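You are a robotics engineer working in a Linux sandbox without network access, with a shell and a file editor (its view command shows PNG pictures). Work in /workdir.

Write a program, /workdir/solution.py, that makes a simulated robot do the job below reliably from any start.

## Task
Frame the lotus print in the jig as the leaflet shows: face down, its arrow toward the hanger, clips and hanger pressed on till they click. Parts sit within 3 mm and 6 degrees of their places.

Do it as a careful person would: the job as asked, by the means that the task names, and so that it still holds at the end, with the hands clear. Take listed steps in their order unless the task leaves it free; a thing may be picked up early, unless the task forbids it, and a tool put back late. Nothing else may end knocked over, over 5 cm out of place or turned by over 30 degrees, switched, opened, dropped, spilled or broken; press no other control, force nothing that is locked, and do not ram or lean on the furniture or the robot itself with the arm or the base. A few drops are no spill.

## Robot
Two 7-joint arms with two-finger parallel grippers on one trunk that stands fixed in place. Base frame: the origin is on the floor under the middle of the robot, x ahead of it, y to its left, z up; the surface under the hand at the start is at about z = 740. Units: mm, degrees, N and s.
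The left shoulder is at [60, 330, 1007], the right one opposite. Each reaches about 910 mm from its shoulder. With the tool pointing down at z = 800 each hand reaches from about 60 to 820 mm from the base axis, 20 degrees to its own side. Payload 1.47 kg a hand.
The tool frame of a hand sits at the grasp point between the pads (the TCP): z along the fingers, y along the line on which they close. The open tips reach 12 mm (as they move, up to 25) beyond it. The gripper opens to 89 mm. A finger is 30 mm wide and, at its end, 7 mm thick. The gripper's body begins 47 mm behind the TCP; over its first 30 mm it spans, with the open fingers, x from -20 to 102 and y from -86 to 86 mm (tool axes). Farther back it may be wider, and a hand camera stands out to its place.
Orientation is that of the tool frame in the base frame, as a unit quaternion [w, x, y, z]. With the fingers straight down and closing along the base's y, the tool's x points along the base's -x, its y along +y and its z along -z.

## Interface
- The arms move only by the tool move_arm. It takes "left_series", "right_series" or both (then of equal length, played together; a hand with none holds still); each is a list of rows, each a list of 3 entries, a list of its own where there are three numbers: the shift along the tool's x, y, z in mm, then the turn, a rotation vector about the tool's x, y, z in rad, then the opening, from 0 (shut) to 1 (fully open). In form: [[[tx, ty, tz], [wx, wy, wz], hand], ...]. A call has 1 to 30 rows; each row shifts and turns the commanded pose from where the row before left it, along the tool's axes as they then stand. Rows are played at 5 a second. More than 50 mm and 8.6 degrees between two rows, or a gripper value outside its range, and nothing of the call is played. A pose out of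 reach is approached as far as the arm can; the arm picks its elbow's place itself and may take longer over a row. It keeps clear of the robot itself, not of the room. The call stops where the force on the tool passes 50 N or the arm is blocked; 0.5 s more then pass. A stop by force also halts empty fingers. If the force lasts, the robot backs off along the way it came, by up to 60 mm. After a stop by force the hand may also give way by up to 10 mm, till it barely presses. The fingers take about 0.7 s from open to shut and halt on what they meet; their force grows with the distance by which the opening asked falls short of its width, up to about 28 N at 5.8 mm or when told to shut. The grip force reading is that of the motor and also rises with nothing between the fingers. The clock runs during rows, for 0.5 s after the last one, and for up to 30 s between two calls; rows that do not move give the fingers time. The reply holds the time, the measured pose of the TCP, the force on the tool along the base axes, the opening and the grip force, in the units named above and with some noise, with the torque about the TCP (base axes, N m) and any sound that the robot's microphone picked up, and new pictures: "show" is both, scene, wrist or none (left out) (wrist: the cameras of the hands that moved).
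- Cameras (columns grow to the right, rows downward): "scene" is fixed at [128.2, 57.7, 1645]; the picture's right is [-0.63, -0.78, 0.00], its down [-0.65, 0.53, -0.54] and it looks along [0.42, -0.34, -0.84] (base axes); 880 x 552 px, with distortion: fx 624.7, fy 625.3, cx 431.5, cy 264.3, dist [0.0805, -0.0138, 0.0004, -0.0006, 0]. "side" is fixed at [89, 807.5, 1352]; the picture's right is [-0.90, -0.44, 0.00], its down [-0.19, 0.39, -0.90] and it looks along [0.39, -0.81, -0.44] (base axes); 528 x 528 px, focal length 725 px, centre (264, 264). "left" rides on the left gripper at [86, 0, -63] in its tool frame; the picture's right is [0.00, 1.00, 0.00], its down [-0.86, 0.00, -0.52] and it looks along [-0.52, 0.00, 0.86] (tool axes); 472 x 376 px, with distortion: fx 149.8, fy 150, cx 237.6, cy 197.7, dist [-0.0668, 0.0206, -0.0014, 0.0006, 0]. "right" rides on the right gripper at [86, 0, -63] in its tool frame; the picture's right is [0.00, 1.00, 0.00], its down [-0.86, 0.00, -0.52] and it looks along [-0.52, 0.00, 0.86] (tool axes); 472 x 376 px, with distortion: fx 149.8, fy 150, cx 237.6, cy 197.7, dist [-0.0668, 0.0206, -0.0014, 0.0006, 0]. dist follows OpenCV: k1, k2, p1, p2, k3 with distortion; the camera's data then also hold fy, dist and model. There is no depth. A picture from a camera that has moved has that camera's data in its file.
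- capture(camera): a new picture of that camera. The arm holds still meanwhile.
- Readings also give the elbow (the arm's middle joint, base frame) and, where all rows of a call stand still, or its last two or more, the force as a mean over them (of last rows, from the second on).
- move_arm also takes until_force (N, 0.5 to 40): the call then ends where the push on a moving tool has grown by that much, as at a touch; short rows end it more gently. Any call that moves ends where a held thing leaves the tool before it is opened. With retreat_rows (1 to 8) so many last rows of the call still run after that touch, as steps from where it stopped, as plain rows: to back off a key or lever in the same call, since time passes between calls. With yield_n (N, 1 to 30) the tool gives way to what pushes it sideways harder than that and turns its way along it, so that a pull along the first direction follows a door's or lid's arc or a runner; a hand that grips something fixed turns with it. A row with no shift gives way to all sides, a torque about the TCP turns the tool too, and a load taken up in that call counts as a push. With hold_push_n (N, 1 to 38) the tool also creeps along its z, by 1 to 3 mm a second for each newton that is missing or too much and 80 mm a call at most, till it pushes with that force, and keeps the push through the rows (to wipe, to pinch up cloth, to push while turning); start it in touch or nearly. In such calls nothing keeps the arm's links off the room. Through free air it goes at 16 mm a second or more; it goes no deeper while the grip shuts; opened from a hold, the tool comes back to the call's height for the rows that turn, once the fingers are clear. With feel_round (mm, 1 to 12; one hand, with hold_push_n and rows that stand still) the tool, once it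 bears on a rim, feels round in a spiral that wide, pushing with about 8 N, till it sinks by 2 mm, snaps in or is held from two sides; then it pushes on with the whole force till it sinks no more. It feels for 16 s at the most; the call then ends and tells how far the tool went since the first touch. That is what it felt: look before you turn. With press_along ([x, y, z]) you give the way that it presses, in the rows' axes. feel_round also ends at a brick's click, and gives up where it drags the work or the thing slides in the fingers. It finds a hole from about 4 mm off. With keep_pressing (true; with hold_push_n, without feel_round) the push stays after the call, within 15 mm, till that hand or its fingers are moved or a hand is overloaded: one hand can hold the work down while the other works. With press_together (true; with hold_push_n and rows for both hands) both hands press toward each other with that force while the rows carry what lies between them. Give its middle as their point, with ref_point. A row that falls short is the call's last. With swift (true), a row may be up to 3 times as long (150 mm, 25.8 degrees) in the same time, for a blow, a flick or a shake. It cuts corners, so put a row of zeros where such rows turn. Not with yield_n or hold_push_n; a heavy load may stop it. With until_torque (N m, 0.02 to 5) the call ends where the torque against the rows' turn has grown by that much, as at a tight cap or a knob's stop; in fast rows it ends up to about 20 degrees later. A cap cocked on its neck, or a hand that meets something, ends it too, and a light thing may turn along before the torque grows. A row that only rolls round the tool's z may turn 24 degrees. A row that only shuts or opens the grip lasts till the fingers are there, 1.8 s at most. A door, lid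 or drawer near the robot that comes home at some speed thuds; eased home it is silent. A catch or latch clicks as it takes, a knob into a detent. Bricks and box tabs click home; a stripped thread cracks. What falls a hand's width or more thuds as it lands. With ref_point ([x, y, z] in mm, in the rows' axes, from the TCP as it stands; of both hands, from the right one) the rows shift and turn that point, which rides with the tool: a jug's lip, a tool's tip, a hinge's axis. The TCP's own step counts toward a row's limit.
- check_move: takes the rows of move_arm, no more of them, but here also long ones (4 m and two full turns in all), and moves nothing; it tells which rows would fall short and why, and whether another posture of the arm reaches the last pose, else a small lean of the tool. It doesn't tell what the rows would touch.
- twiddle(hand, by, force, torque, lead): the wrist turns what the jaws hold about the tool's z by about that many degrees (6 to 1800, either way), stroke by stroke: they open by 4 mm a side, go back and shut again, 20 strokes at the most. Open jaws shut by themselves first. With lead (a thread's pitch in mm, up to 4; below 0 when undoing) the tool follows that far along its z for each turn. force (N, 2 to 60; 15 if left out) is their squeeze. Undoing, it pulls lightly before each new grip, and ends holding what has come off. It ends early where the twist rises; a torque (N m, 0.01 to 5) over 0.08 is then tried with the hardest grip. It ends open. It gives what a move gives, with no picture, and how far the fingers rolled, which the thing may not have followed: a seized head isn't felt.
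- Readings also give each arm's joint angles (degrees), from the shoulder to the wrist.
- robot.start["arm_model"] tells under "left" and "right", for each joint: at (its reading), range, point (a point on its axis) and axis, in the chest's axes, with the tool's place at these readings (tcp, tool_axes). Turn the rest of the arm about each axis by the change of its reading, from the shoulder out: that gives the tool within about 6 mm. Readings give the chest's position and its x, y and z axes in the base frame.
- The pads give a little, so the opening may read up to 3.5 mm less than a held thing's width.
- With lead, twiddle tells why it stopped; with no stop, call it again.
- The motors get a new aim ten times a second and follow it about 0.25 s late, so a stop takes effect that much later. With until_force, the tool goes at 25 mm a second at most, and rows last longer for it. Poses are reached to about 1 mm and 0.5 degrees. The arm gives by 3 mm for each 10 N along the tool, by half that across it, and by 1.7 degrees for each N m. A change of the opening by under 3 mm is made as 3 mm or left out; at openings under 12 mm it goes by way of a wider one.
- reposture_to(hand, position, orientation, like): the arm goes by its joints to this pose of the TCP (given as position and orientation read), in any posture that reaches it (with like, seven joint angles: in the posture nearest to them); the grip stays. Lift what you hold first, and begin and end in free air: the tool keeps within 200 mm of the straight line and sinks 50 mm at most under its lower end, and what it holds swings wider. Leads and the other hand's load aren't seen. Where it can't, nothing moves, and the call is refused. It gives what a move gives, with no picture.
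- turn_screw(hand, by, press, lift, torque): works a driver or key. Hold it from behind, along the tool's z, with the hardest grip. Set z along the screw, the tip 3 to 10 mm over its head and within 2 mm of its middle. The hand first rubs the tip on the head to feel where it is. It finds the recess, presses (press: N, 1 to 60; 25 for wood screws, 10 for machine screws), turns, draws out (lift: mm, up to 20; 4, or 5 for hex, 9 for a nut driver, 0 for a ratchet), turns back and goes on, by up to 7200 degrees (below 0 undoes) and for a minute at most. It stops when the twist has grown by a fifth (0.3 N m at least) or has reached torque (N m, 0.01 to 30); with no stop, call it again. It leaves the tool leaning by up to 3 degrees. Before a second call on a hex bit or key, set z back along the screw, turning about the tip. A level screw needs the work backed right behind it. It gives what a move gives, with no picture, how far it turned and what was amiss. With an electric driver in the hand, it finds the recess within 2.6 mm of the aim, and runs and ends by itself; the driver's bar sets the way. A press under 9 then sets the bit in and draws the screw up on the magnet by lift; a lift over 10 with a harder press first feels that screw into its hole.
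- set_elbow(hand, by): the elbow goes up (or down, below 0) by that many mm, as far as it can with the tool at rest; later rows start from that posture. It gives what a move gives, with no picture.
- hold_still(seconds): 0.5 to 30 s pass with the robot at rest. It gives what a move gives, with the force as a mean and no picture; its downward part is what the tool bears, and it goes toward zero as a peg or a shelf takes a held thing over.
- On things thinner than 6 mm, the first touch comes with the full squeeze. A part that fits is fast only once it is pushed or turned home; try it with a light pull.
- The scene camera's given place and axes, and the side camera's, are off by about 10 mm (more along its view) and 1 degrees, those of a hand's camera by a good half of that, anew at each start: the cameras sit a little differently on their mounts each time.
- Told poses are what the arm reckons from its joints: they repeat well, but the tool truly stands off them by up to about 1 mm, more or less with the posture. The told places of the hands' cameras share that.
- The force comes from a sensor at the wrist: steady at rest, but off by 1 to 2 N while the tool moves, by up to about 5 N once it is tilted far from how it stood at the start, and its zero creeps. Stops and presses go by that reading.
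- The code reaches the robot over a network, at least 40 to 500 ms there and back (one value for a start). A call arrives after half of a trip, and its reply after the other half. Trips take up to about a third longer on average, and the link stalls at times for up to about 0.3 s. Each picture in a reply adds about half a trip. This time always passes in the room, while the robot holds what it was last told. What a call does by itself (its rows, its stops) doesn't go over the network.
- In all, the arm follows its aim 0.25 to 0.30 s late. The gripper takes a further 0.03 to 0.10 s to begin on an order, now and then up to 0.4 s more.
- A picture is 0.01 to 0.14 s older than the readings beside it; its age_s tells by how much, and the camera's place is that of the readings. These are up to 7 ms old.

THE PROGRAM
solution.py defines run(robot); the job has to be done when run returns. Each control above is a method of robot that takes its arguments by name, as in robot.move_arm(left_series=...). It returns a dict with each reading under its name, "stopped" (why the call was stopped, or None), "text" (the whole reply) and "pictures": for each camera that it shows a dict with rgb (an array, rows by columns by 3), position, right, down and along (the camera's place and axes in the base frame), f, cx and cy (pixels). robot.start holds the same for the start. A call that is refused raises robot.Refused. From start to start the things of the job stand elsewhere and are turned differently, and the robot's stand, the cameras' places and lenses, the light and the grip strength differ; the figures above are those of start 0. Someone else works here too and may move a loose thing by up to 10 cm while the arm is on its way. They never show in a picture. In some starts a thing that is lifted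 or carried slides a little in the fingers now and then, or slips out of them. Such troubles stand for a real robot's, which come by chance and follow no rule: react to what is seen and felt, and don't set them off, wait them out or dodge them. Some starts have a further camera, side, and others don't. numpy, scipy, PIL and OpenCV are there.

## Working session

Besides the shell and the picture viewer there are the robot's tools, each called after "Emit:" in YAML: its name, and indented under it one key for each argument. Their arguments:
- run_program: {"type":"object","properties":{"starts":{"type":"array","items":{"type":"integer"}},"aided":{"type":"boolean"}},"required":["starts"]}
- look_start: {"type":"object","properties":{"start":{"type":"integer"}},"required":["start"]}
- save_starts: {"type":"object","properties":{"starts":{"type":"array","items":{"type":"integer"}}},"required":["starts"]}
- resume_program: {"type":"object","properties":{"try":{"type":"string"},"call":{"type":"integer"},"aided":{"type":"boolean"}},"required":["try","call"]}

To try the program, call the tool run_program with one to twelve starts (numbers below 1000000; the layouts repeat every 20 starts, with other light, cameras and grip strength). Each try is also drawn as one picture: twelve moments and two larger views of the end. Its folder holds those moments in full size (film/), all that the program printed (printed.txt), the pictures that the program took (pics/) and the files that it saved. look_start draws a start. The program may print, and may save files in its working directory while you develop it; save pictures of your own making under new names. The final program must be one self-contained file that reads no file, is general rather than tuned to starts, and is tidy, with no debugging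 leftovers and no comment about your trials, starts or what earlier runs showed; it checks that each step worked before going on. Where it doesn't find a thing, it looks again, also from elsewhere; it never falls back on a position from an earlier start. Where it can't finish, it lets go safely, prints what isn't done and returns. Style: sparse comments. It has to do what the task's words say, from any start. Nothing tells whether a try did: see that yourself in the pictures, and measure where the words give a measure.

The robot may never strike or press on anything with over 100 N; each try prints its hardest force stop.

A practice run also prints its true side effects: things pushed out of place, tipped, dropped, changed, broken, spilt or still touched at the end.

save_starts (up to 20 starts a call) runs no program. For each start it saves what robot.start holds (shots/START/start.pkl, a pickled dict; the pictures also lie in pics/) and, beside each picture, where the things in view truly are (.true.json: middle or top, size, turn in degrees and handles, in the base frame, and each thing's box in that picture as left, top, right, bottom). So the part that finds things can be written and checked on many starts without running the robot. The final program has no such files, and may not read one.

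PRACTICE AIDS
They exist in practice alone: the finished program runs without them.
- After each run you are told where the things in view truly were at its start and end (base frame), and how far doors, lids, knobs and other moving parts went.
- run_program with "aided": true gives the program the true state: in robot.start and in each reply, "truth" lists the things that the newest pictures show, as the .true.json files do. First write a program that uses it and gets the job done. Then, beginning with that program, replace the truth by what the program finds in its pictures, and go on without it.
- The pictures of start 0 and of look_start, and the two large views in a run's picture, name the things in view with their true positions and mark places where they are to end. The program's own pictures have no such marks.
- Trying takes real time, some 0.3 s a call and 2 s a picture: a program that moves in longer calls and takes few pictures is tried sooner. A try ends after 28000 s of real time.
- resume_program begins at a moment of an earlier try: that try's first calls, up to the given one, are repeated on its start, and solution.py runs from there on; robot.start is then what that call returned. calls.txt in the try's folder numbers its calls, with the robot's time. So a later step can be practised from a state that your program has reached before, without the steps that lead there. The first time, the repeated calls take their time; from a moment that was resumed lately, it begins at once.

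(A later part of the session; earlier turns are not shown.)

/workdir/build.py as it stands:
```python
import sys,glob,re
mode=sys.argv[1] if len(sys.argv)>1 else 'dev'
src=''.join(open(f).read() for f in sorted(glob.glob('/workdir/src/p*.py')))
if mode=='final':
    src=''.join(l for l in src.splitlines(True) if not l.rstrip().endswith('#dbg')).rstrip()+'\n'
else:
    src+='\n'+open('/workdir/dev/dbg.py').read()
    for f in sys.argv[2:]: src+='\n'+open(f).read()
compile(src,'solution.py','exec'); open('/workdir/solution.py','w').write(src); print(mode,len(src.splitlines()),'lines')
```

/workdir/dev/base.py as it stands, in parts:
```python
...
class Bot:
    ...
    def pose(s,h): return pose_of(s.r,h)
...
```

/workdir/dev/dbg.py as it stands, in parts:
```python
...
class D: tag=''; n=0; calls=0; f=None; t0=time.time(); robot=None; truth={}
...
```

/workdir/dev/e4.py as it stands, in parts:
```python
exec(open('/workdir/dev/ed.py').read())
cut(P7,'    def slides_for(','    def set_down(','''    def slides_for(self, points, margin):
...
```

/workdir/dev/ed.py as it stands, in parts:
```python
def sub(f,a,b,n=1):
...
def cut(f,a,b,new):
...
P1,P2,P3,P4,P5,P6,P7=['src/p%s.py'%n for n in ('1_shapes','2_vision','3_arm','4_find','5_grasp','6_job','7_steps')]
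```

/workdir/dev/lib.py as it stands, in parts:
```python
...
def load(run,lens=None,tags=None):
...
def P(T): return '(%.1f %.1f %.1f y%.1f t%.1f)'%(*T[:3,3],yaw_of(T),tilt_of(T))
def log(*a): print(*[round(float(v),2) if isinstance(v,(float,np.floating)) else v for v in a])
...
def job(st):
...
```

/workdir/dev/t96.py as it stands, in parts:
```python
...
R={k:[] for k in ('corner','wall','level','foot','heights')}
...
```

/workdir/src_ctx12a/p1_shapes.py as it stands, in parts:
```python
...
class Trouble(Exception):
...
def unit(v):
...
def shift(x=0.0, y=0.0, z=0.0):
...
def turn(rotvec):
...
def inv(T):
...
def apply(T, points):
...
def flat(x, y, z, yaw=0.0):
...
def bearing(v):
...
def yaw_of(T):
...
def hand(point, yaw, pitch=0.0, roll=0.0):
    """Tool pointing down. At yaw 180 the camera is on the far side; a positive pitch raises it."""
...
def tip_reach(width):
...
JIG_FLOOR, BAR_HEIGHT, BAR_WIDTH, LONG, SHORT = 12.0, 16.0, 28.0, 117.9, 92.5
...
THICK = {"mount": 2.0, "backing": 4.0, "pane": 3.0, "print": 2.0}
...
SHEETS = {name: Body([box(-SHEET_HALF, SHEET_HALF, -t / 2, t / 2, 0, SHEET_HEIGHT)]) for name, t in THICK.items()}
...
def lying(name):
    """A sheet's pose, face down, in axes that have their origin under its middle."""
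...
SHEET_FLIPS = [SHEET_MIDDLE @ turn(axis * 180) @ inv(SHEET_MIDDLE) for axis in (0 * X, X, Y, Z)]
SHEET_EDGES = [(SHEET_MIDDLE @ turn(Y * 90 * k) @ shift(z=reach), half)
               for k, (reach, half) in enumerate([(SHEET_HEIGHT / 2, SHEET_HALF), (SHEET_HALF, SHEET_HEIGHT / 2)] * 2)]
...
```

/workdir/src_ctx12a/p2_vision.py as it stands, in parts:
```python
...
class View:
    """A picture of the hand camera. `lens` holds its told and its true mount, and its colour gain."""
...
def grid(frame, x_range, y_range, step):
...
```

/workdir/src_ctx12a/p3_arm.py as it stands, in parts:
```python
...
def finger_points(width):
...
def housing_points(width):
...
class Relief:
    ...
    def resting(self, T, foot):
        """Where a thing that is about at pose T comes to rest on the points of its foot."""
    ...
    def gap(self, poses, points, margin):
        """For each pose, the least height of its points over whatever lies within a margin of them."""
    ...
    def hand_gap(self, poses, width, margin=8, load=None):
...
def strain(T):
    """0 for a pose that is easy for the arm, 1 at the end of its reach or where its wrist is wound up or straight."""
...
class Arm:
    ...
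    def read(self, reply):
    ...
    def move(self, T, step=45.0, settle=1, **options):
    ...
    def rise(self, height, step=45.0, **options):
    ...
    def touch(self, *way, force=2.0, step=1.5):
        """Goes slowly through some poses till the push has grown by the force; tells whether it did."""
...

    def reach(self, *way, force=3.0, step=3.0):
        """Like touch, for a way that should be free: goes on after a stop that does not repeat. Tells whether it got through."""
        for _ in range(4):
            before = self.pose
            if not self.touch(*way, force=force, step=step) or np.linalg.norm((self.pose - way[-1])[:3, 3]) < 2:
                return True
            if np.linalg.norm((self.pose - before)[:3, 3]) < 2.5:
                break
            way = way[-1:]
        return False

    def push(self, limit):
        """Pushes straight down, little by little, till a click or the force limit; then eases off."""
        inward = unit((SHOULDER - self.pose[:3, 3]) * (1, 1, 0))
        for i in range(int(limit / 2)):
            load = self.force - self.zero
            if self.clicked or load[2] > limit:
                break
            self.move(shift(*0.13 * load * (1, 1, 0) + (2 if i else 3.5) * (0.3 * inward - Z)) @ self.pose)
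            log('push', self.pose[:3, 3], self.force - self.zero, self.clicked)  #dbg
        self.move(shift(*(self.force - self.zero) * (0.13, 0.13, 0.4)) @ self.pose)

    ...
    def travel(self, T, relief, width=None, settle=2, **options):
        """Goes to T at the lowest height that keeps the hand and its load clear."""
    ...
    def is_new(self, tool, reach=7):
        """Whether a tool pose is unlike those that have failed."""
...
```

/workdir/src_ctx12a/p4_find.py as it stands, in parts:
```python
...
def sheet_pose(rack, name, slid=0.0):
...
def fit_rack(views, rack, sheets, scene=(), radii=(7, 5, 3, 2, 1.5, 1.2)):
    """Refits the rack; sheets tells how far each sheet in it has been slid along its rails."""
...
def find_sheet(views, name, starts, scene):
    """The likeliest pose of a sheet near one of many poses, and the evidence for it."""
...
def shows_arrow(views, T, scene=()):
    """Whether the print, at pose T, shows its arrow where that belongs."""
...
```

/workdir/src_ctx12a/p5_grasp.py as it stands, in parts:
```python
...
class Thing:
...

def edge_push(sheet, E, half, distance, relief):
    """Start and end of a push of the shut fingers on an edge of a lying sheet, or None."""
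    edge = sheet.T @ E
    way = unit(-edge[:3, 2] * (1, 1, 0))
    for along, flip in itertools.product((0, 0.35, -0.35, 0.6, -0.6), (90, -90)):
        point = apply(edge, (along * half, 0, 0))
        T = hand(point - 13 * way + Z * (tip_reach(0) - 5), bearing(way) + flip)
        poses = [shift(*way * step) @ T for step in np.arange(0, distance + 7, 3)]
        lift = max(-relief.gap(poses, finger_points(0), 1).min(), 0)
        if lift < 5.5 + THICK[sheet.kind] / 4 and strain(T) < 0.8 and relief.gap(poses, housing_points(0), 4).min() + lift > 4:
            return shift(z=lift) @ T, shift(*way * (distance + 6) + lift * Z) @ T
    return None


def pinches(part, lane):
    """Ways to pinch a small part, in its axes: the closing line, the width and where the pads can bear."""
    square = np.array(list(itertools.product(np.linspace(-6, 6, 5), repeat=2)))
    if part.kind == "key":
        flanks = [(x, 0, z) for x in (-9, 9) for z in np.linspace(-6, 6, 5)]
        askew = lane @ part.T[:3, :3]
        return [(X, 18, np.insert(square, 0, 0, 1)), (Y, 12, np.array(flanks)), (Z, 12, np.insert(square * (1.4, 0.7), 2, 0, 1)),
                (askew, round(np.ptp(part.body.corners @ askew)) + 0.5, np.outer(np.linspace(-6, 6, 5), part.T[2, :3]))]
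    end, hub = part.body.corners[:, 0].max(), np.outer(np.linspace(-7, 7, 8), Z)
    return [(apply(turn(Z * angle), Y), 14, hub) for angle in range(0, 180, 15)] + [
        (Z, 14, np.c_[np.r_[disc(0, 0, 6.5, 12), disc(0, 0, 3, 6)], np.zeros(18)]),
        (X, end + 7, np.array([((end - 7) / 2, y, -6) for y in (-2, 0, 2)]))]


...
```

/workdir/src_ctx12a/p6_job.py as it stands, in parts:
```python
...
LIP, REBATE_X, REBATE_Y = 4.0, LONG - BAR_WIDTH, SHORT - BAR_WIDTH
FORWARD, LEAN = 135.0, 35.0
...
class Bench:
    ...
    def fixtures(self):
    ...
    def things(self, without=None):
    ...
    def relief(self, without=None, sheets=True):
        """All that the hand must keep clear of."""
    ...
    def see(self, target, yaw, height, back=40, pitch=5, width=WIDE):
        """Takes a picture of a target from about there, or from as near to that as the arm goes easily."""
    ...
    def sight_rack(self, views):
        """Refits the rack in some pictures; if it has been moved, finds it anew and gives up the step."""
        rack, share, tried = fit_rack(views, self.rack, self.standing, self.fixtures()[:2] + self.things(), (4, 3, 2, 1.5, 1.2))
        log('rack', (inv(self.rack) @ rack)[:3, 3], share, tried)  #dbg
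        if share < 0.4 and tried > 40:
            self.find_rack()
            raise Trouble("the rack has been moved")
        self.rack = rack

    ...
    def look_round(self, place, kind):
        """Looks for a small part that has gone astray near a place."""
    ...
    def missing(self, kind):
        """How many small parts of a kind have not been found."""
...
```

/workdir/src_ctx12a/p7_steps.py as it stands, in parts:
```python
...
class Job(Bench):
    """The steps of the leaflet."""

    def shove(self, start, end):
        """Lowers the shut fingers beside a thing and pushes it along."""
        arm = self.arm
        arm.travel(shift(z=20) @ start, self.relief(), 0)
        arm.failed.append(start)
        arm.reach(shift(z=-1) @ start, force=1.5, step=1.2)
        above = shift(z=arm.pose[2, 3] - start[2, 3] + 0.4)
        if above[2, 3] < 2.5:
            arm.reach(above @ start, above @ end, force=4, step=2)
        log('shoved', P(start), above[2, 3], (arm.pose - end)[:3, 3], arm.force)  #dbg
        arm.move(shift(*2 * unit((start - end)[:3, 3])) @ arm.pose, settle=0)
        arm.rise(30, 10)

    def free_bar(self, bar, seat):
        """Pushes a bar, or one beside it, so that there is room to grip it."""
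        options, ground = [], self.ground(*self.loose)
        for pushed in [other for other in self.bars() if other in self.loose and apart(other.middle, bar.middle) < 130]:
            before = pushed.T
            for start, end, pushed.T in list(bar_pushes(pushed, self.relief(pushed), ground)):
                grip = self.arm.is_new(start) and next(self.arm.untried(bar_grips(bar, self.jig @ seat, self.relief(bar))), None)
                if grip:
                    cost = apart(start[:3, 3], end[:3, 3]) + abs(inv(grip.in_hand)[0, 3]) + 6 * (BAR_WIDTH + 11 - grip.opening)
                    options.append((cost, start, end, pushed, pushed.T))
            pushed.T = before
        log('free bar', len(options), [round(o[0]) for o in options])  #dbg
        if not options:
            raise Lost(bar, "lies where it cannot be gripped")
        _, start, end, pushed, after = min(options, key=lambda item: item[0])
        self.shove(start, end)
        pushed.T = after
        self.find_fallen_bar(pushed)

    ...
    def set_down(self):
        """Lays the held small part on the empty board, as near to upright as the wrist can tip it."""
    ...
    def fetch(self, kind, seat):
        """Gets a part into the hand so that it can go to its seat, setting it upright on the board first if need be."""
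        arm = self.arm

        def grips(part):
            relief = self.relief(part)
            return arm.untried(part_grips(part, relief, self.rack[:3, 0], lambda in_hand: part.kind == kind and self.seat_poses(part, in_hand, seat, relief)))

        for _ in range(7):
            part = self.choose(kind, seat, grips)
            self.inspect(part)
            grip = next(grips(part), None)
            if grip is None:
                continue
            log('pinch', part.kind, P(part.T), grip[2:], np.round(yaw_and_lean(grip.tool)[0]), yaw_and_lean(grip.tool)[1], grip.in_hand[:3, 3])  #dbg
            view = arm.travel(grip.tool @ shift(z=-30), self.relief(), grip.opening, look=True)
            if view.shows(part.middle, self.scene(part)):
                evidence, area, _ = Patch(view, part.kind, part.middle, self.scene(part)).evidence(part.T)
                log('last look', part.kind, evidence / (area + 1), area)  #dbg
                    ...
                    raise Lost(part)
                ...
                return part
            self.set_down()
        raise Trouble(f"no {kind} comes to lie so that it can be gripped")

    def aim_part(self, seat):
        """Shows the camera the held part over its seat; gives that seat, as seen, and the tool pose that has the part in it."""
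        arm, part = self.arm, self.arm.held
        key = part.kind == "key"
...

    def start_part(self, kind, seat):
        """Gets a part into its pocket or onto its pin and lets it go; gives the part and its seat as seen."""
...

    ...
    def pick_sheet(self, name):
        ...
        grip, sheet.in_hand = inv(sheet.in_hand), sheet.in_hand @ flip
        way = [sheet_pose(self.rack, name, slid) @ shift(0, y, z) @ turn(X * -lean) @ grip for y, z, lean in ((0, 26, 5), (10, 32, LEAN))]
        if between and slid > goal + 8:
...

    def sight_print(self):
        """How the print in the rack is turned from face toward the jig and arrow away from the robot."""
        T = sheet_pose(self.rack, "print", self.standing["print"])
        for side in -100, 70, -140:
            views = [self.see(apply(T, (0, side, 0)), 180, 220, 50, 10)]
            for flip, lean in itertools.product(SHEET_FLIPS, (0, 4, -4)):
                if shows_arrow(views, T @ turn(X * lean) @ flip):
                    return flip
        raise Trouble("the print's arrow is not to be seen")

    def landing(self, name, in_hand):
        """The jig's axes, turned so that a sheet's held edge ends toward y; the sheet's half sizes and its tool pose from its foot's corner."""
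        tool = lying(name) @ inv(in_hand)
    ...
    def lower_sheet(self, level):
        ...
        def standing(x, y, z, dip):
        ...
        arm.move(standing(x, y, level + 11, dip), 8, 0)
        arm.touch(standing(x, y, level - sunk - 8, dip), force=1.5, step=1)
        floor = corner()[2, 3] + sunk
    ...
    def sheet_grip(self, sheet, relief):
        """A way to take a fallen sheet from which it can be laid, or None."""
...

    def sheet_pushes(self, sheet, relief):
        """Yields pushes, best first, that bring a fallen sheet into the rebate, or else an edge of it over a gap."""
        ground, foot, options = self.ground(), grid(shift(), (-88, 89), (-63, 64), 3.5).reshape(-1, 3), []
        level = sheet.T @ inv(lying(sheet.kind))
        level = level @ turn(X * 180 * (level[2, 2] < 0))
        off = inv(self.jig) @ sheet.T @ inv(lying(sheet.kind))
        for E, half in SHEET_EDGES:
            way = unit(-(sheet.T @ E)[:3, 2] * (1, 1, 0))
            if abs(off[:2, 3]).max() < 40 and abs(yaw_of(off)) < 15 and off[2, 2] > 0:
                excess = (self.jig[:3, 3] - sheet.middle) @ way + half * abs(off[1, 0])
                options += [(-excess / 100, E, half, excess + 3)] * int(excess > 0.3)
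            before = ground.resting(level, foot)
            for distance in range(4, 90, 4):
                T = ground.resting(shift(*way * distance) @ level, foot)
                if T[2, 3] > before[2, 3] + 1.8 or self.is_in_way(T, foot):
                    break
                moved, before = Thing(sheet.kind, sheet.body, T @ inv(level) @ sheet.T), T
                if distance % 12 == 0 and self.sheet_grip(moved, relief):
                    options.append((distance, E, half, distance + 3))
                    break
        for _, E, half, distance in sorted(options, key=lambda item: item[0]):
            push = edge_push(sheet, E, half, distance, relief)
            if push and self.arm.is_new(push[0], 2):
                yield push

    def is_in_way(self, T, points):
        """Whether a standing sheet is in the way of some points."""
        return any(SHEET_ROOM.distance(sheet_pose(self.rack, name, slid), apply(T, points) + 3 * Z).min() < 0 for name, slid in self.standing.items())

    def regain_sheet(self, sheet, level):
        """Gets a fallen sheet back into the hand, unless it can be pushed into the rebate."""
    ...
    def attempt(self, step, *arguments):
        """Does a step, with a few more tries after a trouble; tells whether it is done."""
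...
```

```bash
cd /workdir && cat >> dev/t96.py <<'EOF'
for k in ('foot','level','wall'):
    a=np.array([x[0] for x in R[k]]); h,e=np.histogram(a,np.arange(-5,14,1 if k!='level' else .5)); print(k,' '.join('%g:%d'%(b,n) for b,n in zip(e,h) if n))
EOF
python3 dev/t96.py 'runs/02[0-2]_start*' | tail -3; grep -hE "sheet (corner|wall|level|foot|heights)" runs/022_start84/log.txt runs/022_start83/log.txt runs/022_start81/log.txt | cut -c1-140; grep -E "^(18[0-6]) " runs/022_start84/moves.txt | cut -c1-420
```

```text
foot -4:1 -3:7 -2:16 -1:13 0:8 1:5 2:4 3:5 4:5 5:8 6:12 7:14 8:15 9:13 10:5 11:3 12:2
level -5:1 -1.5:1 -1:13 -0.5:72 0:24 0.5:3 1:6 1.5:7 2:2 2.5:2 3:4 3.5:1
wall -4:1 -3:1 -2:17 -1:30 0:33 1:36 2:6 3:6 4:1 5:1 6:1 7:1 8:1
[c180 p56] sheet corner pane [ 0.14 -0.02  0.98] [ 0.4  0.4 -0.6] [-0.01, 0.08, -0.03]
[c182 p56] sheet wall True [ 0.85 -0.29  2.3 ] [ 1.   0.4 -0.7] [-0.06, -0.03, 0.05]
[c184 p56] sheet level True -0.47 [0.76 1.04 3.45] [-0.1  0.4 -0.5] [-0.08, -0.05, 0.02]
[c186 p56] sheet foot True [-0.97 11.18  2.57] [0.5 0.6 0. ] [-0.14, -0.07, 0.0]
[c196 p57] sheet heights pane [1.49 1.08] 0.8 False
[c206 p59] sheet corner mount [-0.11 -0.08  0.37] [0.  0.2 0.4] [-0.03, 0.0, 0.02]
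[c208 p59] sheet wall True [ 0.13 -0.33  2.18] [0.9 0.5 0.1] [-0.01, -0.1, 0.06]
[c210 p59] sheet level True -0.47 [ 0.42 -1.23  3.09] [0.2 0.4 0.4] [-0.04, -0.04, 0.01]
[c212 p59] sheet foot True [-0.4  10.55  2.09] [0.4 0.2 0.6] [-0.05, -0.05, 0.0]
[c222 p60] sheet heights mount [0.09 0.08] 0.8 False
[c234 p63] sheet corner print [-0.59 -0.68  0.8 ] [-0.2  0.4 -0.1] [-0.03, -0.01, 0.0]
[c236 p63] sheet wall True [5.67 0.69 2.4 ] [ 1.   0.6 -0.2] [-0.05, -0.16, 0.1]
[c238 p63] sheet level True 1.85 [5.94 0.79 3.27] [-0.1  0.3  0.5] [-0.06, -0.14, 0.05]
[c240 p63] sheet foot True [ 4.66 10.29  2.57] [0.9 0.7 0.8] [-0.08, -0.23, 0.13]
[c250 p64] sheet heights print [ 0.19 -0.32] 0.8 True
[c260 p66] sheet corner backing [-0.37  0.08  0.6 ] [-0.1  0.5 -0.1] [-0.03, 0.05, -0.01]
[c262 p66] sheet wall True [ 0.15 -0.24  2.34] [ 0.8  0.4 -0.5] [-0.07, -0.13, 0.11]
[c264 p66] sheet level True -0.16 [-0.43  1.43  3.16] [-0.4  0.7  0.5] [-0.1, -0.1, 0.02]
[c266 p66] sheet foot True [-0.37  5.65  2.36] [-0.2  0.   0.6] [-0.15, -0.09, -0.05]
[c276 p67] sheet heights backing [0.49 0.18] 0.71 False
[c223 p65] sheet corner pane [0.53 0.26 0.58] [0.  0.1 0.1] [0.07, 0.13, -0.04]
[c225 p65] sheet wall True [ 1.81 -0.22  2.77] [ 1.3  0.1 -0.3] [0.05, -0.02, 0.04]
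[c227 p65] sheet level True 0.33 [1.18 0.88 2.29] [ 0.4 -0.2 -0.6] [0.07, 0.08, -0.04]
[c229 p65] sheet foot True [ 1.34 -1.55  1.1 ] [ 0.2  1.  -0.4] [-0.01, 0.08, 0.0]
[c239 p66] sheet heights pane [1.09 1.28] 0.96 False
[c249 p68] sheet corner mount [ 0.45 -0.48  0.67] [-0.1  0.1  0.1] [-0.03, 0.05, -0.02]
[c251 p68] sheet wall True [ 6.54 -0.18  2.94] [ 0.5 -0.2 -0.1] [0.03, -0.03, 0.03]
[c253 p68] sheet level True -0.2 [6.77 0.01 2.02] [-0.1  0.   0.2] [0.0, 0.0, -0.01]
[c255 p68] sheet foot True [ 5.53 -1.19  2.09] [ 0.   0.1 -0.2] [0.0, 0.0, 0.01]
[c265 p69] sheet heights mount [-0.21  0.08] 0.91 False
[c277 p72] sheet corner print [-0.73 -0.21  0.4 ] [-0.3 -0.1 -0.2] [0.02, -0.01, 0.02]
[c279 p72] sheet wall True [8.62 0.11 1.35] [ 0.8  0.  -0.1] [0.01, -0.05, 0.06]
[c281 p72] sheet level True 3.24 [9.38 0.   2.38] [0.1 0.  0.5] [0.0, -0.09, 0.05]
[c283 p72] sheet foot True [7.5  9.39 2.03] [ 0.6 -0.4  0.3] [-0.02, -0.1, 0.06]
[c293 p73] sheet heights print [-0.01 -0.12] 0.8 True
[c312 p79] sheet corner backing [0.62 0.24 0.68] [ 0.2 -0.3 -0.2] [0.06, 0.07, 0.0]
[c314 p79] sheet wall True [-0.21 -0.59  2.65] [ 1.1 -0.3  0.1] [0.08, -0.06, 0.1]
[c316 p79] sheet level True -0.02 [ 1.66 -0.58  2.95] [-0.4 -0.1  0.1] [0.06, -0.05, 0.04]
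[c318 p79] sheet foot True [-0.28  3.99  1.5 ] [ 0.2 -0.3  0.4] [0.01, -0.11, 0.02]
[c328 p80] sheet heights backing [0.19 0.27] 0.75 False
[c178 p55] sheet corner pane [1.02 0.31 0.87] [-0.7  0.1 -0.6] [0.03, -0.08, 0.08]
[c180 p55] sheet wall True [ 1.5  -0.56  3.21] [-0.1 -0.7 -1.4] [0.11, -0.14, 0.13]
[c182 p55] sheet level True 2.61 [0.84 0.65 2.01] [-0.5 -0.3 -1.1] [0.09, -0.05, 0.05]
[c184 p55] sheet foot True [ 0.09 -1.33  2.56] [-1.1  0.4 -1.1] [0.17, -0.08, 0.03]
[c194 p56] sheet heights pane [11.18  1.09] 0.46 False
[c211 p63] sheet heights pane [1.18 1.39] 0.8 False
[c221 p65] sheet corner mount [ 0.4  -0.72  0.26] [-0.4 -0.8 -0.1] [0.15, -0.04, 0.05]
[c223 p65] sheet wall True [2.15 0.66 1.71] [ 0.1 -0.8 -0.5] [0.13, -0.13, 0.1]
[c225 p65] sheet level True -0.3 [2.79 1.31 2.88] [-0.7 -0.5  0.4] [0.06, -0.07, 0.01]
[c227 p65] sheet foot True [1.25 9.32 2.13] [-0.2 -0.6  1.2] [0.06, -0.15, 0.03]
[c237 p66] sheet heights mount [-0.02 -0.01] 0.8 False
[c248 p69] sheet corner print [-1.4  -1.11 -0.34] [-0.8 -0.4 -0.3] [0.07, -0.08, 0.09]
[c250 p69] sheet wall True [0.53 0.24 0.89] [ 0.1 -0.3  0. ] [0.13, -0.06, 0.06]
[c252 p69] sheet level True 0.46 [ 1.29 -0.44  1.  ] [-0.3 -0.3 -0.1] [0.08, -0.06, 0.03]
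[c254 p69] sheet foot True [ 1.45 -0.38  0.44] [-0.2  0.1  0.1] [0.06, -0.05, 0.02]
[c264 p70] sheet heights print [-0.32 -0.22] 0.79 True
[c274 p72] sheet corner backing [-1.16  0.28  0.71] [-0.9 -0.6 -0.5] [0.16, -0.08, 0.09]
[c276 p72] sheet wall True [ 0.35 -0.61  2.74] [ 0.6 -0.5 -0.7] [0.14, -0.12, 0.11]
[c278 p72] sheet level True -0.03 [1.65 0.01 2.69] [ 0.  -0.2 -0.3] [0.03, -0.08, 0.02]
[c280 p72] sheet foot True [-0.47  1.24  2.36] [-0.6  0.1 -0.3] [0.12, -0.15, 0.12]
[c290 p73] sheet heights backing [0.28 0.38] 0.61 False
180 move_arm 24 {'until_force': 1.5} t 472.1 [477.4, -157.1, 874.2] w 2.8 25.8 F [0.4, 0.4, -0.6] M [-0.01, 0.08, -0.03] J [ 12  15  27 118 -42  71  59] E [ 175 -280 1277] STOP stopped in row 16 (right hand): the force on the tool changed by as much as was asked; the commanded pose now lies on the row's line, as far along as the tool got {'stopped in row 16 (right hand)': "the force on the tool changed by as much as 
181 move_arm 2 {} t 473.5 [476.5, -156.7, 879.9] w 2.8 25.5 F [0.1, 0.3, -0.9] M [-0.02, 0.04, -0.01] J [ 12  15  27 118 -41  72  59] E [ 171 -281 1279]   2.5s
182 move_arm 29 {'until_force': 1.5} t 478.2 [464.1, -156.8, 879.5] w 2.8 24.7 F [1.0, 0.4, -0.7] M [-0.06, -0.03, 0.05] J [ 12  13  28 121 -41  71  59] E [ 162 -282 1283] STOP stopped in row 19 (right hand): the force on the tool changed by as much as was asked; the commanded pose now lies on the row's line, as far along as the tool got {'stopped in row 19 (right hand)': "the force on the tool changed by as much as 
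183 move_arm 3 {} t 479.7 [477.3, -160.7, 875.6] w 2.8 25.1 F [0.1, 0.4, -0.8] M [-0.02, 0.04, 0.0] J [ 12  18  26 114 -38  76  56] E [ 186 -279 1272]   3.5s
184 move_arm 20 {'until_force': 1.2} t 483.0 [489.5, -162.0, 872.7] w 2.8 25.3 F [-0.1, 0.4, -0.5] M [-0.08, -0.05, 0.02] J [ 12  22  26 108 -36  80  54] E [ 207 -276 1260] STOP stopped in row 12 (right hand): the force on the tool changed by as much as was asked; the commanded pose now lies on the row's line, as far along as the tool got {'stopped in row 12 (right hand)': "the force on the tool changed by as much as
185 move_arm 2 {} t 484.4 [487.6, -161.7, 871.7] w 2.8 25.6 F [0.4, 0.3, 0.7] M [-0.08, -0.16, 0.04] J [ 12  22  26 109 -36  79  54] E [ 205 -276 1261]   3.2s
186 move_arm 26 {'until_force': 1.5} t 486.4 [487.5, -164.6, 871.8] w 2.8 25.3 F [0.5, 0.6, 0.0] M [-0.14, -0.07, 0.0] J [ 12  22  26 109 -36  79  54] E [ 204 -277 1262] STOP stopped in row 6 (right hand): the force on the tool changed by as much as was asked; the commanded pose now lies on the row's line, as far along as the tool got {'stopped in row 6 (right hand)': "the force on the tool changed by as much as was 
```

```bash
cd /workdir && cat dev/ed.py && cat > /tmp/e1.py <<'EOF'
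exec(open('/workdir/dev/ed.py').read())
# reach: a first stop is always tried again; spare
cut(P3,'    def reach(self, *way','    def push(self, limit)','''    def reach(self, *way, force=3.0, step=3.0, spare=2.0):
        """Like touch, but goes on after a stop that does not repeat. Tells whether it got to within spare of the end."""
        for again in range(4):
            before = self.pose
            if not self.touch(*way, force=force, step=step) or np.linalg.norm((self.pose - way[-1])[:3, 3]) < spare:
                return True
            if again and np.linalg.norm((self.pose - before)[:3, 3]) < 2.5:
                break
            way = way[-1:]
        return False

''')
sub(P7,"arm.touch(standing(x, y, level - sunk - 8, dip), force=1.5, step=1)","arm.reach(standing(x, y, level - sunk - 8, dip), force=1.5, step=1, spare=11)")
sub(P7,"((0, 26, 5), (10, 32, LEAN))","((0, 36, 3), (10, 40, LEAN))")
cut(P7,'    def sight_print(self)','    def landing(','''    def sight_print(self):
        """How the print in the rack is turned from face toward the jig and arrow away from the robot."""
        for side in -100, 70, -140:
            views = [self.see(apply(sheet_pose(self.rack, "print", self.standing["print"]), (0, side, 0)), 180, 220, 50, 10)]
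            self.sight_rack(views)
            T = sheet_pose(self.rack, "print", self.standing["print"])
            for flip, lean in itertools.product(SHEET_FLIPS, (0, 4, -4)):
                if shows_arrow(views, T @ turn(X * lean) @ flip):
                    return flip
        raise Trouble("the print's arrow is not to be seen")

''')
EOF
python3 /tmp/e1.py; cat > dev/t97.py <<'EOF'
import sys; sys.path.insert(0,'/workdir/dev')
exec(open('/workdir/dev/lib.py').read())
for d in sorted(glob.glob('/workdir/runs/022_start*')):
    for f in sorted(glob.glob(d+'/views/*.pkl')):
        p,w,tag,truth,rd,st=pickle.load(open(f,'rb'))
        if st and 'sight_print' in st['stack']:
            v=View(p,rd,w,st['lens']); j=job(st)
            rack,share,tried=fit_rack([v],j.rack,j.standing,j.fixtures()[:2]+j.things(),(4,3,2,1.5,1.2))
            T=sheet_pose(rack,'print',j.standing['print'])
            print(d[-7:],f[-7:],(inv(j.rack)@rack)[:3,3],round(yaw_of(inv(j.rack)@rack),2),round(share,2),tried,[int(shows_arrow([v],T@turn(X*l)@SHEET_FLIPS[0])) for l in (0,4,-4)])
            if f[-7:]>'064' and '80' in d: break
EOF
python3 dev/t97.py
```

```text
def sub(f,a,b,n=1):
    f='/workdir/'+f; s=open(f).read(); assert s.count(a)>=1,(f,a); open(f,'w').write(s.replace(a,b) if n==0 else s.replace(a,b,n))
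def cut(f,a,b,new):
    f='/workdir/'+f; s=open(f).read(); i=s.index(a); j=s.index(b,i) if b else len(s); open(f,'w').write(s[:i]+new+s[j:])
P1,P2,P3,P4,P5,P6,P7=['src/p%s.py'%n for n in ('1_shapes','2_vision','3_arm','4_find','5_grasp','6_job','7_steps')]
start72 083.pkl [ 0.13  1.67 -0.  ] 0.06 0.93 177.0 [1, 1, 0]
start78 079.pkl [ 0.37  0.97 -0.  ] 0.53 0.91 188.0 [1, 1, 0]
start80 063.pkl [-0.7 -3.9  0. ] 1.55 0.32 193.0 [0, 0, 0]
start80 064.pkl [-5.56 -5.24  0.  ] 0.13 0.25 279.0 [0, 0, 0]
start81 066.pkl [ 0.61  1.59 -0.  ] 0.05 0.85 144.0 [1, 1, 0]
start83 069.pkl [1.08 1.28 0.  ] -0.18 0.88 195.0 [1, 1, 0]
start84 060.pkl [ 1.4   0.62 -0.  ] -0.07 0.89 193.0 [1, 1, 0]
start86 063.pkl [2.48 3.15 0.  ] -0.05 0.84 174.0 [1, 1, 0]
start87 077.pkl [ 0.08  1.49 -0.  ] 0.39 0.9 186.0 [1, 1, 0]
start88 060.pkl [1.16 2.75 0.  ] 0.56 0.77 173.0 [1, 1, 0]
start89 067.pkl [0.46 0.24 0.  ] 0.2 0.78 195.0 [1, 1, 0]
start89 072.pkl [-0.17  2.27  0.  ] -0.13 0.86 205.0 [1, 0, 0]
start90 057.pkl [1.17 1.89 0.  ] -0.29 0.95 203.0 [1, 1, 0]
```

```bash
cd /workdir && grep -hE "\] rack \[" runs/02[0-2]_start*/log.txt | sed 's/.*\] //' | awk '{print int($1*20)/20, ($2>40)}' | sort -n | uniq -c | tr '\n' ';'; echo; grep -hE "shoved" runs/01[0-9]_start*/log.txt runs/02*/log.txt | cut -c1-140 | tail -40
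```

```text
      1 0.4 1;      1 0.45 1;      3 0.55 1;     18 0.6 1;     48 0.65 1;     76 0.7 1;     76 0.75 1;     78 0.8 1;     55 0.85 1;     19 0.9 1;      8 0.95 1;
[c62 p29] shoved (476.4 15.4 778.1 y178.3 t180.0) -0.54 [0.7  2.13 0.16] [0.6 2.2 1.9]
[c70 p31] shoved (423.8 -61.0 788.6 y-90.9 t180.0) -1.37 [-0.35  1.53 -0.87] [-0.5 -0.3  0.6]
[c77 p33] shoved (463.8 -88.8 786.7 y-0.4 t180.0) -1.36 [-0.11  0.07 -1.46] [-0.2 -0.4  0.8]
[c321 p93] shoved (487.8 -342.2 794.9 y1.8 t180.0) 0.06 [-0.03 -0.42  0.66] [-0.7  0.1  0.4]
[c331 p96] shoved (384.9 -249.7 791.9 y-88.8 t180.0) 0.61 [-12.44  -0.67   0.51] [-0.8  0.3  0.5]
[c340 p99] shoved (502.5 -323.8 792.1 y1.2 t180.0) 0.25 [-0.14 -7.94  0.85] [-0.5  0.3  2.3]
[c349 p102] shoved (399.3 -244.9 791.9 y-88.9 t180.0) 0.5 [ 0.32 -0.38  0.3 ] [-0.6  0.2  0.5]
[c357 p105] shoved (508.7 -318.5 792.2 y0.9 t180.0) 0.25 [ 0.47 -0.21  0.45] [-0.7  0.1  0.6]
[c201 p59] shoved (508.5 -209.8 792.6 y1.0 t180.0) 0.2 [ 0.34 -0.08 -0.2 ] [-0.4  0.2 -0.5]
[c205 p57] shoved (606.3 -207.9 792.6 y1.2 t180.0) 0.08 [0.23 0.64 1.28] [-0.1 -0.6  0.5]
[c213 p60] shoved (606.3 -210.7 792.6 y1.2 t180.0) 0.19 [0.86 0.31 1.29] [-0.1  0.6  2.4]
[c221 p63] shoved (505.4 -252.4 792.9 y-88.9 t180.0) -0.45 [0.22 0.18 0.65] [ 0.  -0.5 -0.2]
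[c229 p66] shoved (709.3 -264.3 792.8 y91.0 t180.0) -0.18 [ 0.1  -0.15 -0.28] [ 0.4 -0.4  0. ]
[c237 p69] shoved (505.6 -268.1 792.9 y-88.9 t180.0) -0.05 [-0.25 -0.22 -0.65] [ 0.1 -0.2 -0.1]
```

```bash
cd /workdir && cat > /tmp/e2.py <<'EOF'
exec(open('/workdir/dev/ed.py').read())
cut(P7,'    def shove(self, start, end)','    def free_bar(','''    def shove(self, start, end):
        """Lowers the shut fingers beside a thing and pushes it along; where they meet the ground, they glide on it."""
        arm = self.arm
        arm.travel(shift(z=20) @ start, self.relief(), 0)
        arm.failed.append(start)
        arm.reach(shift(z=-2.5) @ start, force=1.5, step=1.2, spare=4)
        above = arm.pose[2, 3] - start[2, 3]
        level = shift(z=above - 0.9 if arm.reply["stopped"] else 0)
        if above < 2.5:
            arm.reach(level @ start, level @ end, force=5, step=2)
        log('shoved', P(start), above, level[2, 3], (arm.pose - end)[:3, 3], arm.force)  #dbg
        arm.move(shift(*2 * unit((start - end)[:3, 3]) + Z) @ arm.pose, settle=0)
        arm.rise(30, 10)

''')
cut(P7,'    def sheet_pushes(self','    def is_in_way(','''    def sheet_pushes(self, sheet, relief):
        """Yields pushes, best first, that bring a fallen sheet into the rebate, or else an edge of it over a gap."""
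        ground, foot, options = self.ground(), grid(shift(), (-88, 89), (-63, 64), 3.5).reshape(-1, 3), []
        level = sheet.T @ inv(lying(sheet.kind))
        level = level @ turn(X * 180 * (level[2, 2] < 0))
        off = inv(self.jig) @ sheet.T @ inv(lying(sheet.kind))
        for E, half in SHEET_EDGES:
            edge, spots = sheet.T @ E, half * np.array([0, 0.25, -0.25, 0.4, -0.4, 0.6, -0.6, 0.8, -0.8])
            way = unit(-edge[:3, 2] * (1, 1, 0))
            if abs(off[:2, 3]).max() < 40 and abs(yaw_of(off)) < 15 and off[2, 2] > 0:
                # A push toward the end that lags behind also turns the sheet square.
                square = apply(turn(Z * -yaw_of(off)), way)
                lag, out = -edge[:3, 0] @ square, (self.jig[:3, 3] - sheet.middle) @ square
                most = out + half * abs(lag)
                options += [(abs(x - 4500 * lag / most) / 2000 - most / 100, apply(edge, x * X), square, out + x * lag + 4) for x in spots if most > 0.3]
            before = ground.resting(level, foot)
            for distance in range(4, 90, 4):
                T = ground.resting(shift(*way * distance) @ level, foot)
                if T[2, 3] > before[2, 3] + 1.8 or self.is_in_way(T, foot):
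                    break
                moved, before = Thing(sheet.kind, sheet.body, T @ inv(level) @ sheet.T), T
                if distance % 12 == 0 and self.sheet_grip(moved, relief):
                    options += [(distance + abs(x) / 2, apply(edge, x * X), way, distance + 3) for x in spots]
                    break
        for _, point, way, distance in sorted(options, key=lambda item: item[0]):
            push = edge_push(point, way, distance, THICK[sheet.kind], relief)
            if push and self.arm.is_new(push[0], 4):
                yield push

''')
cut(P5,'def edge_push(','def pinches(','''def edge_push(point, way, distance, thick, relief):
    """Start and end of a push of the shut fingers on a point of a lying sheet's edge, or None."""
    for flip in 90, -90:
        T = hand(point - 14 * way + Z * (tip_reach(0) - 5), bearing(way) + flip)
        poses = [shift(*way * step) @ T for step in np.arange(0, max(distance, 0) + 8, 3)]
        lift = max(-relief.gap(poses, finger_points(0), 1).min(), 0)
        if distance > 1 and lift < 5.5 + thick / 4 and strain(T) < 0.8 and relief.gap(poses, housing_points(0), 4).min() + lift > 4:
            return shift(z=lift) @ T, shift(*way * (distance + 7) + lift * Z) @ T
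    return None


''')
sub(P6,"if share < 0.4 and tried > 40:","if share < 0.42 and tried > 40:")
EOF
python3 /tmp/e2.py; sed -i 's/if share < 0.42 and tried > 40:/if share < 0.4 and tried > 40:/' src/p6_job.py
cat > dev/t98.py <<'EOF'
import sys; sys.path.insert(0,'/workdir/dev')
exec(open('/workdir/dev/lib.py').read())
p,w,tag,truth,rd,st=pickle.load(open('/workdir/runs/022_start82/views/057.pkl','rb'))
j=job(st); sheet=[t for t in j.loose if t.kind=='mount'][0]
for x,y,yaw in (-0.5,5.6,1.2),(-0.7,1.6,1.0),(8,8,-4),(-10,0,0):
    foot=grid(shift(), (-88, 89), (-63, 64), 3.5).reshape(-1, 3)
    sheet.T=j.ground().resting(j.jig@flat(x,y,0,yaw),foot)@lying('mount')
    print(x,y,yaw,P(inv(j.jig)@sheet.T@inv(lying('mount'))))
    t=time.time()
    for a,b in itertools.islice(j.sheet_pushes(sheet,j.relief(sheet)),8): print('   ',P(inv(j.jig)@a),P(inv(j.jig)@b))
    print(time.time()-t)
EOF
python3 dev/t98.py
```

```text
-0.5 5.6 1.2 (-0.5 5.6 13.1 y1.2 t4.4)
    (20.5 83.3 40.5 y-0.1 t180.0) (20.4 66.3 40.5 y-0.1 t180.0)
    (-1.8 82.8 40.5 y-0.1 t180.0) (-1.8 66.3 40.5 y-0.1 t180.0)
    (-24.0 82.4 40.5 y-0.1 t180.0) (-24.0 66.3 40.5 y-0.1 t180.0)
    (69.3 84.4 40.5 y-0.1 t180.0) (69.3 66.2 40.5 y-0.1 t180.0)
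    (-72.8 81.3 40.7 y-0.1 t180.0) (-72.9 66.4 40.7 y-0.1 t180.0)
    (-104.4 54.3 40.7 y-90.0 t180.0) (-91.9 54.3 40.7 y-90.0 t180.0)
    (-104.1 41.6 40.7 y-90.0 t180.0) (-91.9 41.6 40.7 y-90.0 t180.0)
    (-103.9 28.9 40.7 y-90.0 t180.0) (-91.9 28.9 40.7 y-90.0 t180.0)
0.6044650077819824
-0.7 1.6 1.0 (-0.7 1.6 13.3 y1.0 t4.3)
    (20.5 79.3 40.5 y-0.1 t180.0) (20.5 66.3 40.5 y-0.1 t180.0)
    (-1.7 78.9 40.5 y-0.1 t180.0) (-1.7 66.3 40.5 y-0.1 t180.0)
    (-104.2 37.9 40.7 y-90.0 t180.0) (-91.9 37.9 40.7 y-90.0 t180.0)
    (-104.4 50.6 40.7 y-90.0 t180.0) (-91.9 50.6 40.7 y-90.0 t180.0)
    (69.4 80.1 40.5 y-0.1 t180.0) (69.4 66.2 40.5 y-0.1 t180.0)
    (-104.0 25.2 40.7 y-90.0 t180.0) (-91.9 25.2 40.7 y-90.0 t180.0)
    (-23.9 78.4 40.5 y-0.1 t180.0) (-24.0 66.4 40.5 y-0.1 t180.0)
    (-103.8 15.7 40.7 y-90.0 t180.0) (-91.9 15.7 40.7 y-90.0 t180.0)
0.8873617649078369
8 8 -4 (8.0 8.0 16.2 y-4.0 t0.1)
    (-9.7 86.9 40.5 y0.0 t180.0) (-9.7 66.3 40.5 y0.0 t180.0)
    (-23.0 87.8 40.5 y0.0 t180.0) (-23.0 66.3 40.5 y0.0 t180.0)
    (12.4 85.3 40.5 y0.0 t180.0) (12.4 66.3 40.5 y0.0 t180.0)
    (112.5 27.1 40.6 y90.0 t180.0) (91.7 27.1 40.6 y90.0 t180.0)
    (113.3 39.8 40.6 y90.0 t180.0) (91.7 39.8 40.6 y90.0 t180.0)
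    (114.2 52.5 40.6 y90.0 t180.0) (91.7 52.5 40.6 y90.0 t180.0)
    (65.6 81.6 40.5 y0.0 t180.0) (65.6 66.3 40.5 y0.0 t180.0)
    (108.9 -23.5 40.6 y90.0 t180.0) (91.7 -23.5 40.6 y90.0 t180.0)
6.348153829574585
-10 0 0 (-10.0 -0.0 16.3 y-0.0 t0.1)
    (-112.9 0.0 40.7 y-90.0 t180.0) (-91.9 0.0 40.7 y-90.0 t180.0)
    (-112.9 15.9 40.7 y-90.0 t180.0) (-91.9 15.9 40.7 y-90.0 t180.0)
    (-112.9 -15.9 40.7 y-90.0 t180.0) (-91.9 -15.9 40.7 y-90.0 t180.0)
    (-112.9 25.4 40.7 y-90.0 t180.0) (-91.9 25.4 40.7 y-90.0 t180.0)
    (-112.9 -25.4 40.7 y-90.0 t180.0) (-91.9 -25.4 40.7 y-90.0 t180.0)
    (-112.9 38.1 40.7 y-90.0 t180.0) (-91.9 38.1 40.7 y-90.0 t180.0)
    (-112.9 -38.1 40.7 y-90.0 t180.0) (-91.9 -38.1 40.7 y-90.0 t180.0)
    (-112.9 50.8 40.7 y-90.0 t180.0) (-91.9 50.8 40.7 y-90.0 t180.0)
5.931692361831665
```

```bash
cd /workdir && grep -E "CKPT|entered|Trouble:|seat key" runs/022_start87/log.txt | cut -c1-150 | head -30; cat runs/022_start87/printed.txt | head
```

```text
[c24 p18] CKPT right bar 24
[c33 p21] CKPT left bar 33
[c49 p24] CKPT near bar 49
[c58 p27] CKPT far bar 58
[c73 p30] CKPT near right key 73
[c82 p34] seat key 0 26 [-0.56 -1.41  0.  ] -0.11
[c86 p34] entered key 2 [-0.17  0.2   5.62] 11.42 0.97 (np.float64(-134.93953297364925), array([ 0., -0., -0.]))
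[c91 p34] CKPT near left key 91
[c112 p41] seat key 0 26 [-1.38 -3.01  0.  ] 0.02
[c154 p42] seat key 0 26 [-1.   -2.95  0.  ] 0.1
<run_path>.Trouble: the key does not find its place
[c208 p46] seat key 0 26 [ 0.39  0.9  -0.  ] 0.02
[c250 p47] seat key 0 26 [ 0.37  0.68 -0.  ] -0.06
<run_path>.Trouble: the key does not find its place
[c304 p51] seat key 0 26 [ 0.43  0.23 -0.  ] -0.23
[c312 p51] entered key 4 [-1.55  0.5   6.29] 11.19 0.99 (np.float64(134.92273813298507), array([-0., -0.,  0.]))
[c317 p51] CKPT far right key 317
[c351 p60] seat key 0 26 [-2.31 -1.27  0.  ] -0.02
[c353 p60] entered key 1 [-0.23  0.31  6.55] 11.6 1.0 (np.float64(-134.88080437451404), array([ 0., -0.,  0.]))
[c358 p60] CKPT far left key 358
[c392 p69] seat key 0 26 [ 2.67 -0.13  0.  ] 0.03
[c394 p69] entered key 1 [-0.28  0.48  6.04] 11.6 0.98 (np.float64(-44.82102329188723), array([0., 0., 0.]))
[c399 p69] CKPT pane 399
[c441 p74] CKPT mount 441
[c467 p77] CKPT print 467
[c495 p81] CKPT backing 495
[c521 p84] CKPT parts 521
[c528 p90] CKPT near right clip 528
[c547 p94] entered clip 6 [-1.17 -0.13  1.24] 5.14 0.99 (np.float64(-149.97680010259884), array([ 0., -0., -0.]))
[c560 p96] CKPT near left clip 560
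near left key the key does not find its place
near left key the key does not find its place
The print is framed.
```

```bash
cd /workdir && cat > /tmp/e3.py <<'EOF'
exec(open('/workdir/dev/ed.py').read())
sub(P7,'''    def start_part(self, kind, seat):''','''    def square_corner(self, seat):
        """Pushes two bars out against the jig's blocks, so that the halves of their key's pocket meet."""
        signs, relief = np.r_[np.sign(seat[:2, 3]), 0], self.relief()
        point = signs * (REBATE_X, REBATE_Y, 0) + Z * (BAR_HEIGHT - 7 + tip_reach(0))
        for yaw in sorted((bearing(signs) + 90 * np.arange(4)) % 360, key=lambda yaw: abs(yaw - 180)):
            start, end = (self.jig @ hand(point - back * unit(signs), yaw) for back in (29, 19.5))
            if strain(start) < 0.9 and relief.hand_gap(start, 0, 2) > 1:
                return self.shove(start, end)

    def start_part(self, kind, seat):''')
sub(P7,'''        self.set_down()
        if self.missing(kind):
            self.look_round(apply(self.jig, seat[:3, 3]), kind)
''','''        self.set_down()
        if self.missing(kind):
            self.look_round(apply(self.jig, seat[:3, 3]), kind)
        if kind == "key":
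            self.square_corner(seat)
''')
EOF
python3 /tmp/e3.py; cat > dev/r20.py <<'EOF'
RESUME='/workdir/runs/022_start82/ckpt/mount.pkl'
_restore=restore
def restore(job,path):
    _restore(job,path); job.standing.pop('mount'); D.base=198
    s=Thing('mount',SHEETS['mount'],job.jig@shift(z=7)@lying('mount')); job.arm.rise(35); job.find_sheet(s)
_as=Job.assemble
def _assemble(self):
    self.attempt(self.lay_sheet,'mount')
Job.assemble=_assemble
EOF
python3 build.py dev dev/r20.py
```

```text
dev 2451 lines
```

Emit:
resume_program:
  try: "022_start82"
  call: 198

```text
start 82: the program ran to its end; ended at 915 s after 141 calls; force stops 0; side effects: none; picture: runs/023_start82/film.png
truly, at the start (base frame, mm): green framing jig middle [608.0, -290.0, 750.0], turned -90.0 degrees; long frame bar middle [664.0, 97.0, 756.0], turned -9.0 degrees; pinned short frame bar middle [639.0, 31.0, 756.0], turned 172.0 degrees; long frame bar middle [643.0, -34.0, 756.0], turned -9.0 degrees; plain short frame bar middle [633.0, -99.0, 754.0], turned -9.0 degrees; clear pane middle [668.0, -596.0, 812.0], turned 90.0 degrees; cream window mount middle [668.0, -476.0, 811.0], turned 90.0 degrees; lotus print middle [668.0, -656.0, 811.0], turned 90.0 degrees; brown backing board middle [668.0, -535.0, 811.0], turned 176.0 degrees; red dovetail key middle [538.0, -612.0, 754.0], turned -108.0 degrees; red dovetail key middle [489.0, -607.0, 754.0], turned -28.0 degrees; red dovetail key middle [451.0, -516.0, 754.0], turned -161.0 degrees; red dovetail key middle [512.0, -472.0, 754.0], turned -91.0 degrees; black frame clip middle [552.0, -445.0, 755.0], turned 67.0 degrees; black frame clip middle [529.0, -512.0, 755.0], turned -90.0 degrees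; black frame clip middle [441.0, -649.0, 747.0], turned -172.0 degrees
truly, at the end (base frame, mm): green framing jig middle [608.0, -290.0, 750.0], turned -90.0 degrees; long frame bar middle [608.0, -215.0, 762.0], turned -180.0 degrees; pinned short frame bar middle [710.0, -290.0, 762.0], turned 90.0 degrees; long frame bar middle [608.0, -366.0, 762.0], turned 0.0 degrees; plain short frame bar middle [506.0, -291.0, 760.0], turned -90.0 degrees; clear pane middle [607.0, -292.0, 757.0], turned -90.0 degrees; cream window mount middle [608.0, -289.0, 765.0], turned -89.0 degrees; lotus print middle [668.0, -656.0, 811.0], turned 90.0 degrees; brown backing board middle [756.0, -534.0, 811.0], turned -179.0 degrees; red dovetail key middle [503.0, -369.0, 762.0], turned 137.0 degrees; red dovetail key middle [712.0, -369.0, 762.0], turned 46.0 degrees; red dovetail key middle [712.0, -211.0, 762.0], turned -45.0 degrees; red dovetail key middle [504.0, -212.0, 762.0], turned 42.0 degrees; black frame clip middle [552.0, -444.0, 755.0], turned 67.0 degrees; black frame clip middle [529.0, -512.0, 755.0], turned -90.0 degrees; black frame clip middle [441.0, -649.0, 747.0], turned -172.0 degrees
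mount the mount cannot be taken up again
mount the mount cannot be taken up again
mount the mount cannot be taken up again
mount the mount cannot be taken up again
mount the mount cannot be taken up again
mount the mount cannot be taken up again
mount the mount cannot be taken up again
Not done: the mount is not in place; the print is not in place; the backing is not in place; the near right clip is not in place; the near left clip is not in place; the far right clip is not in place; the far left clip is not in place; the hanger is not in place
```

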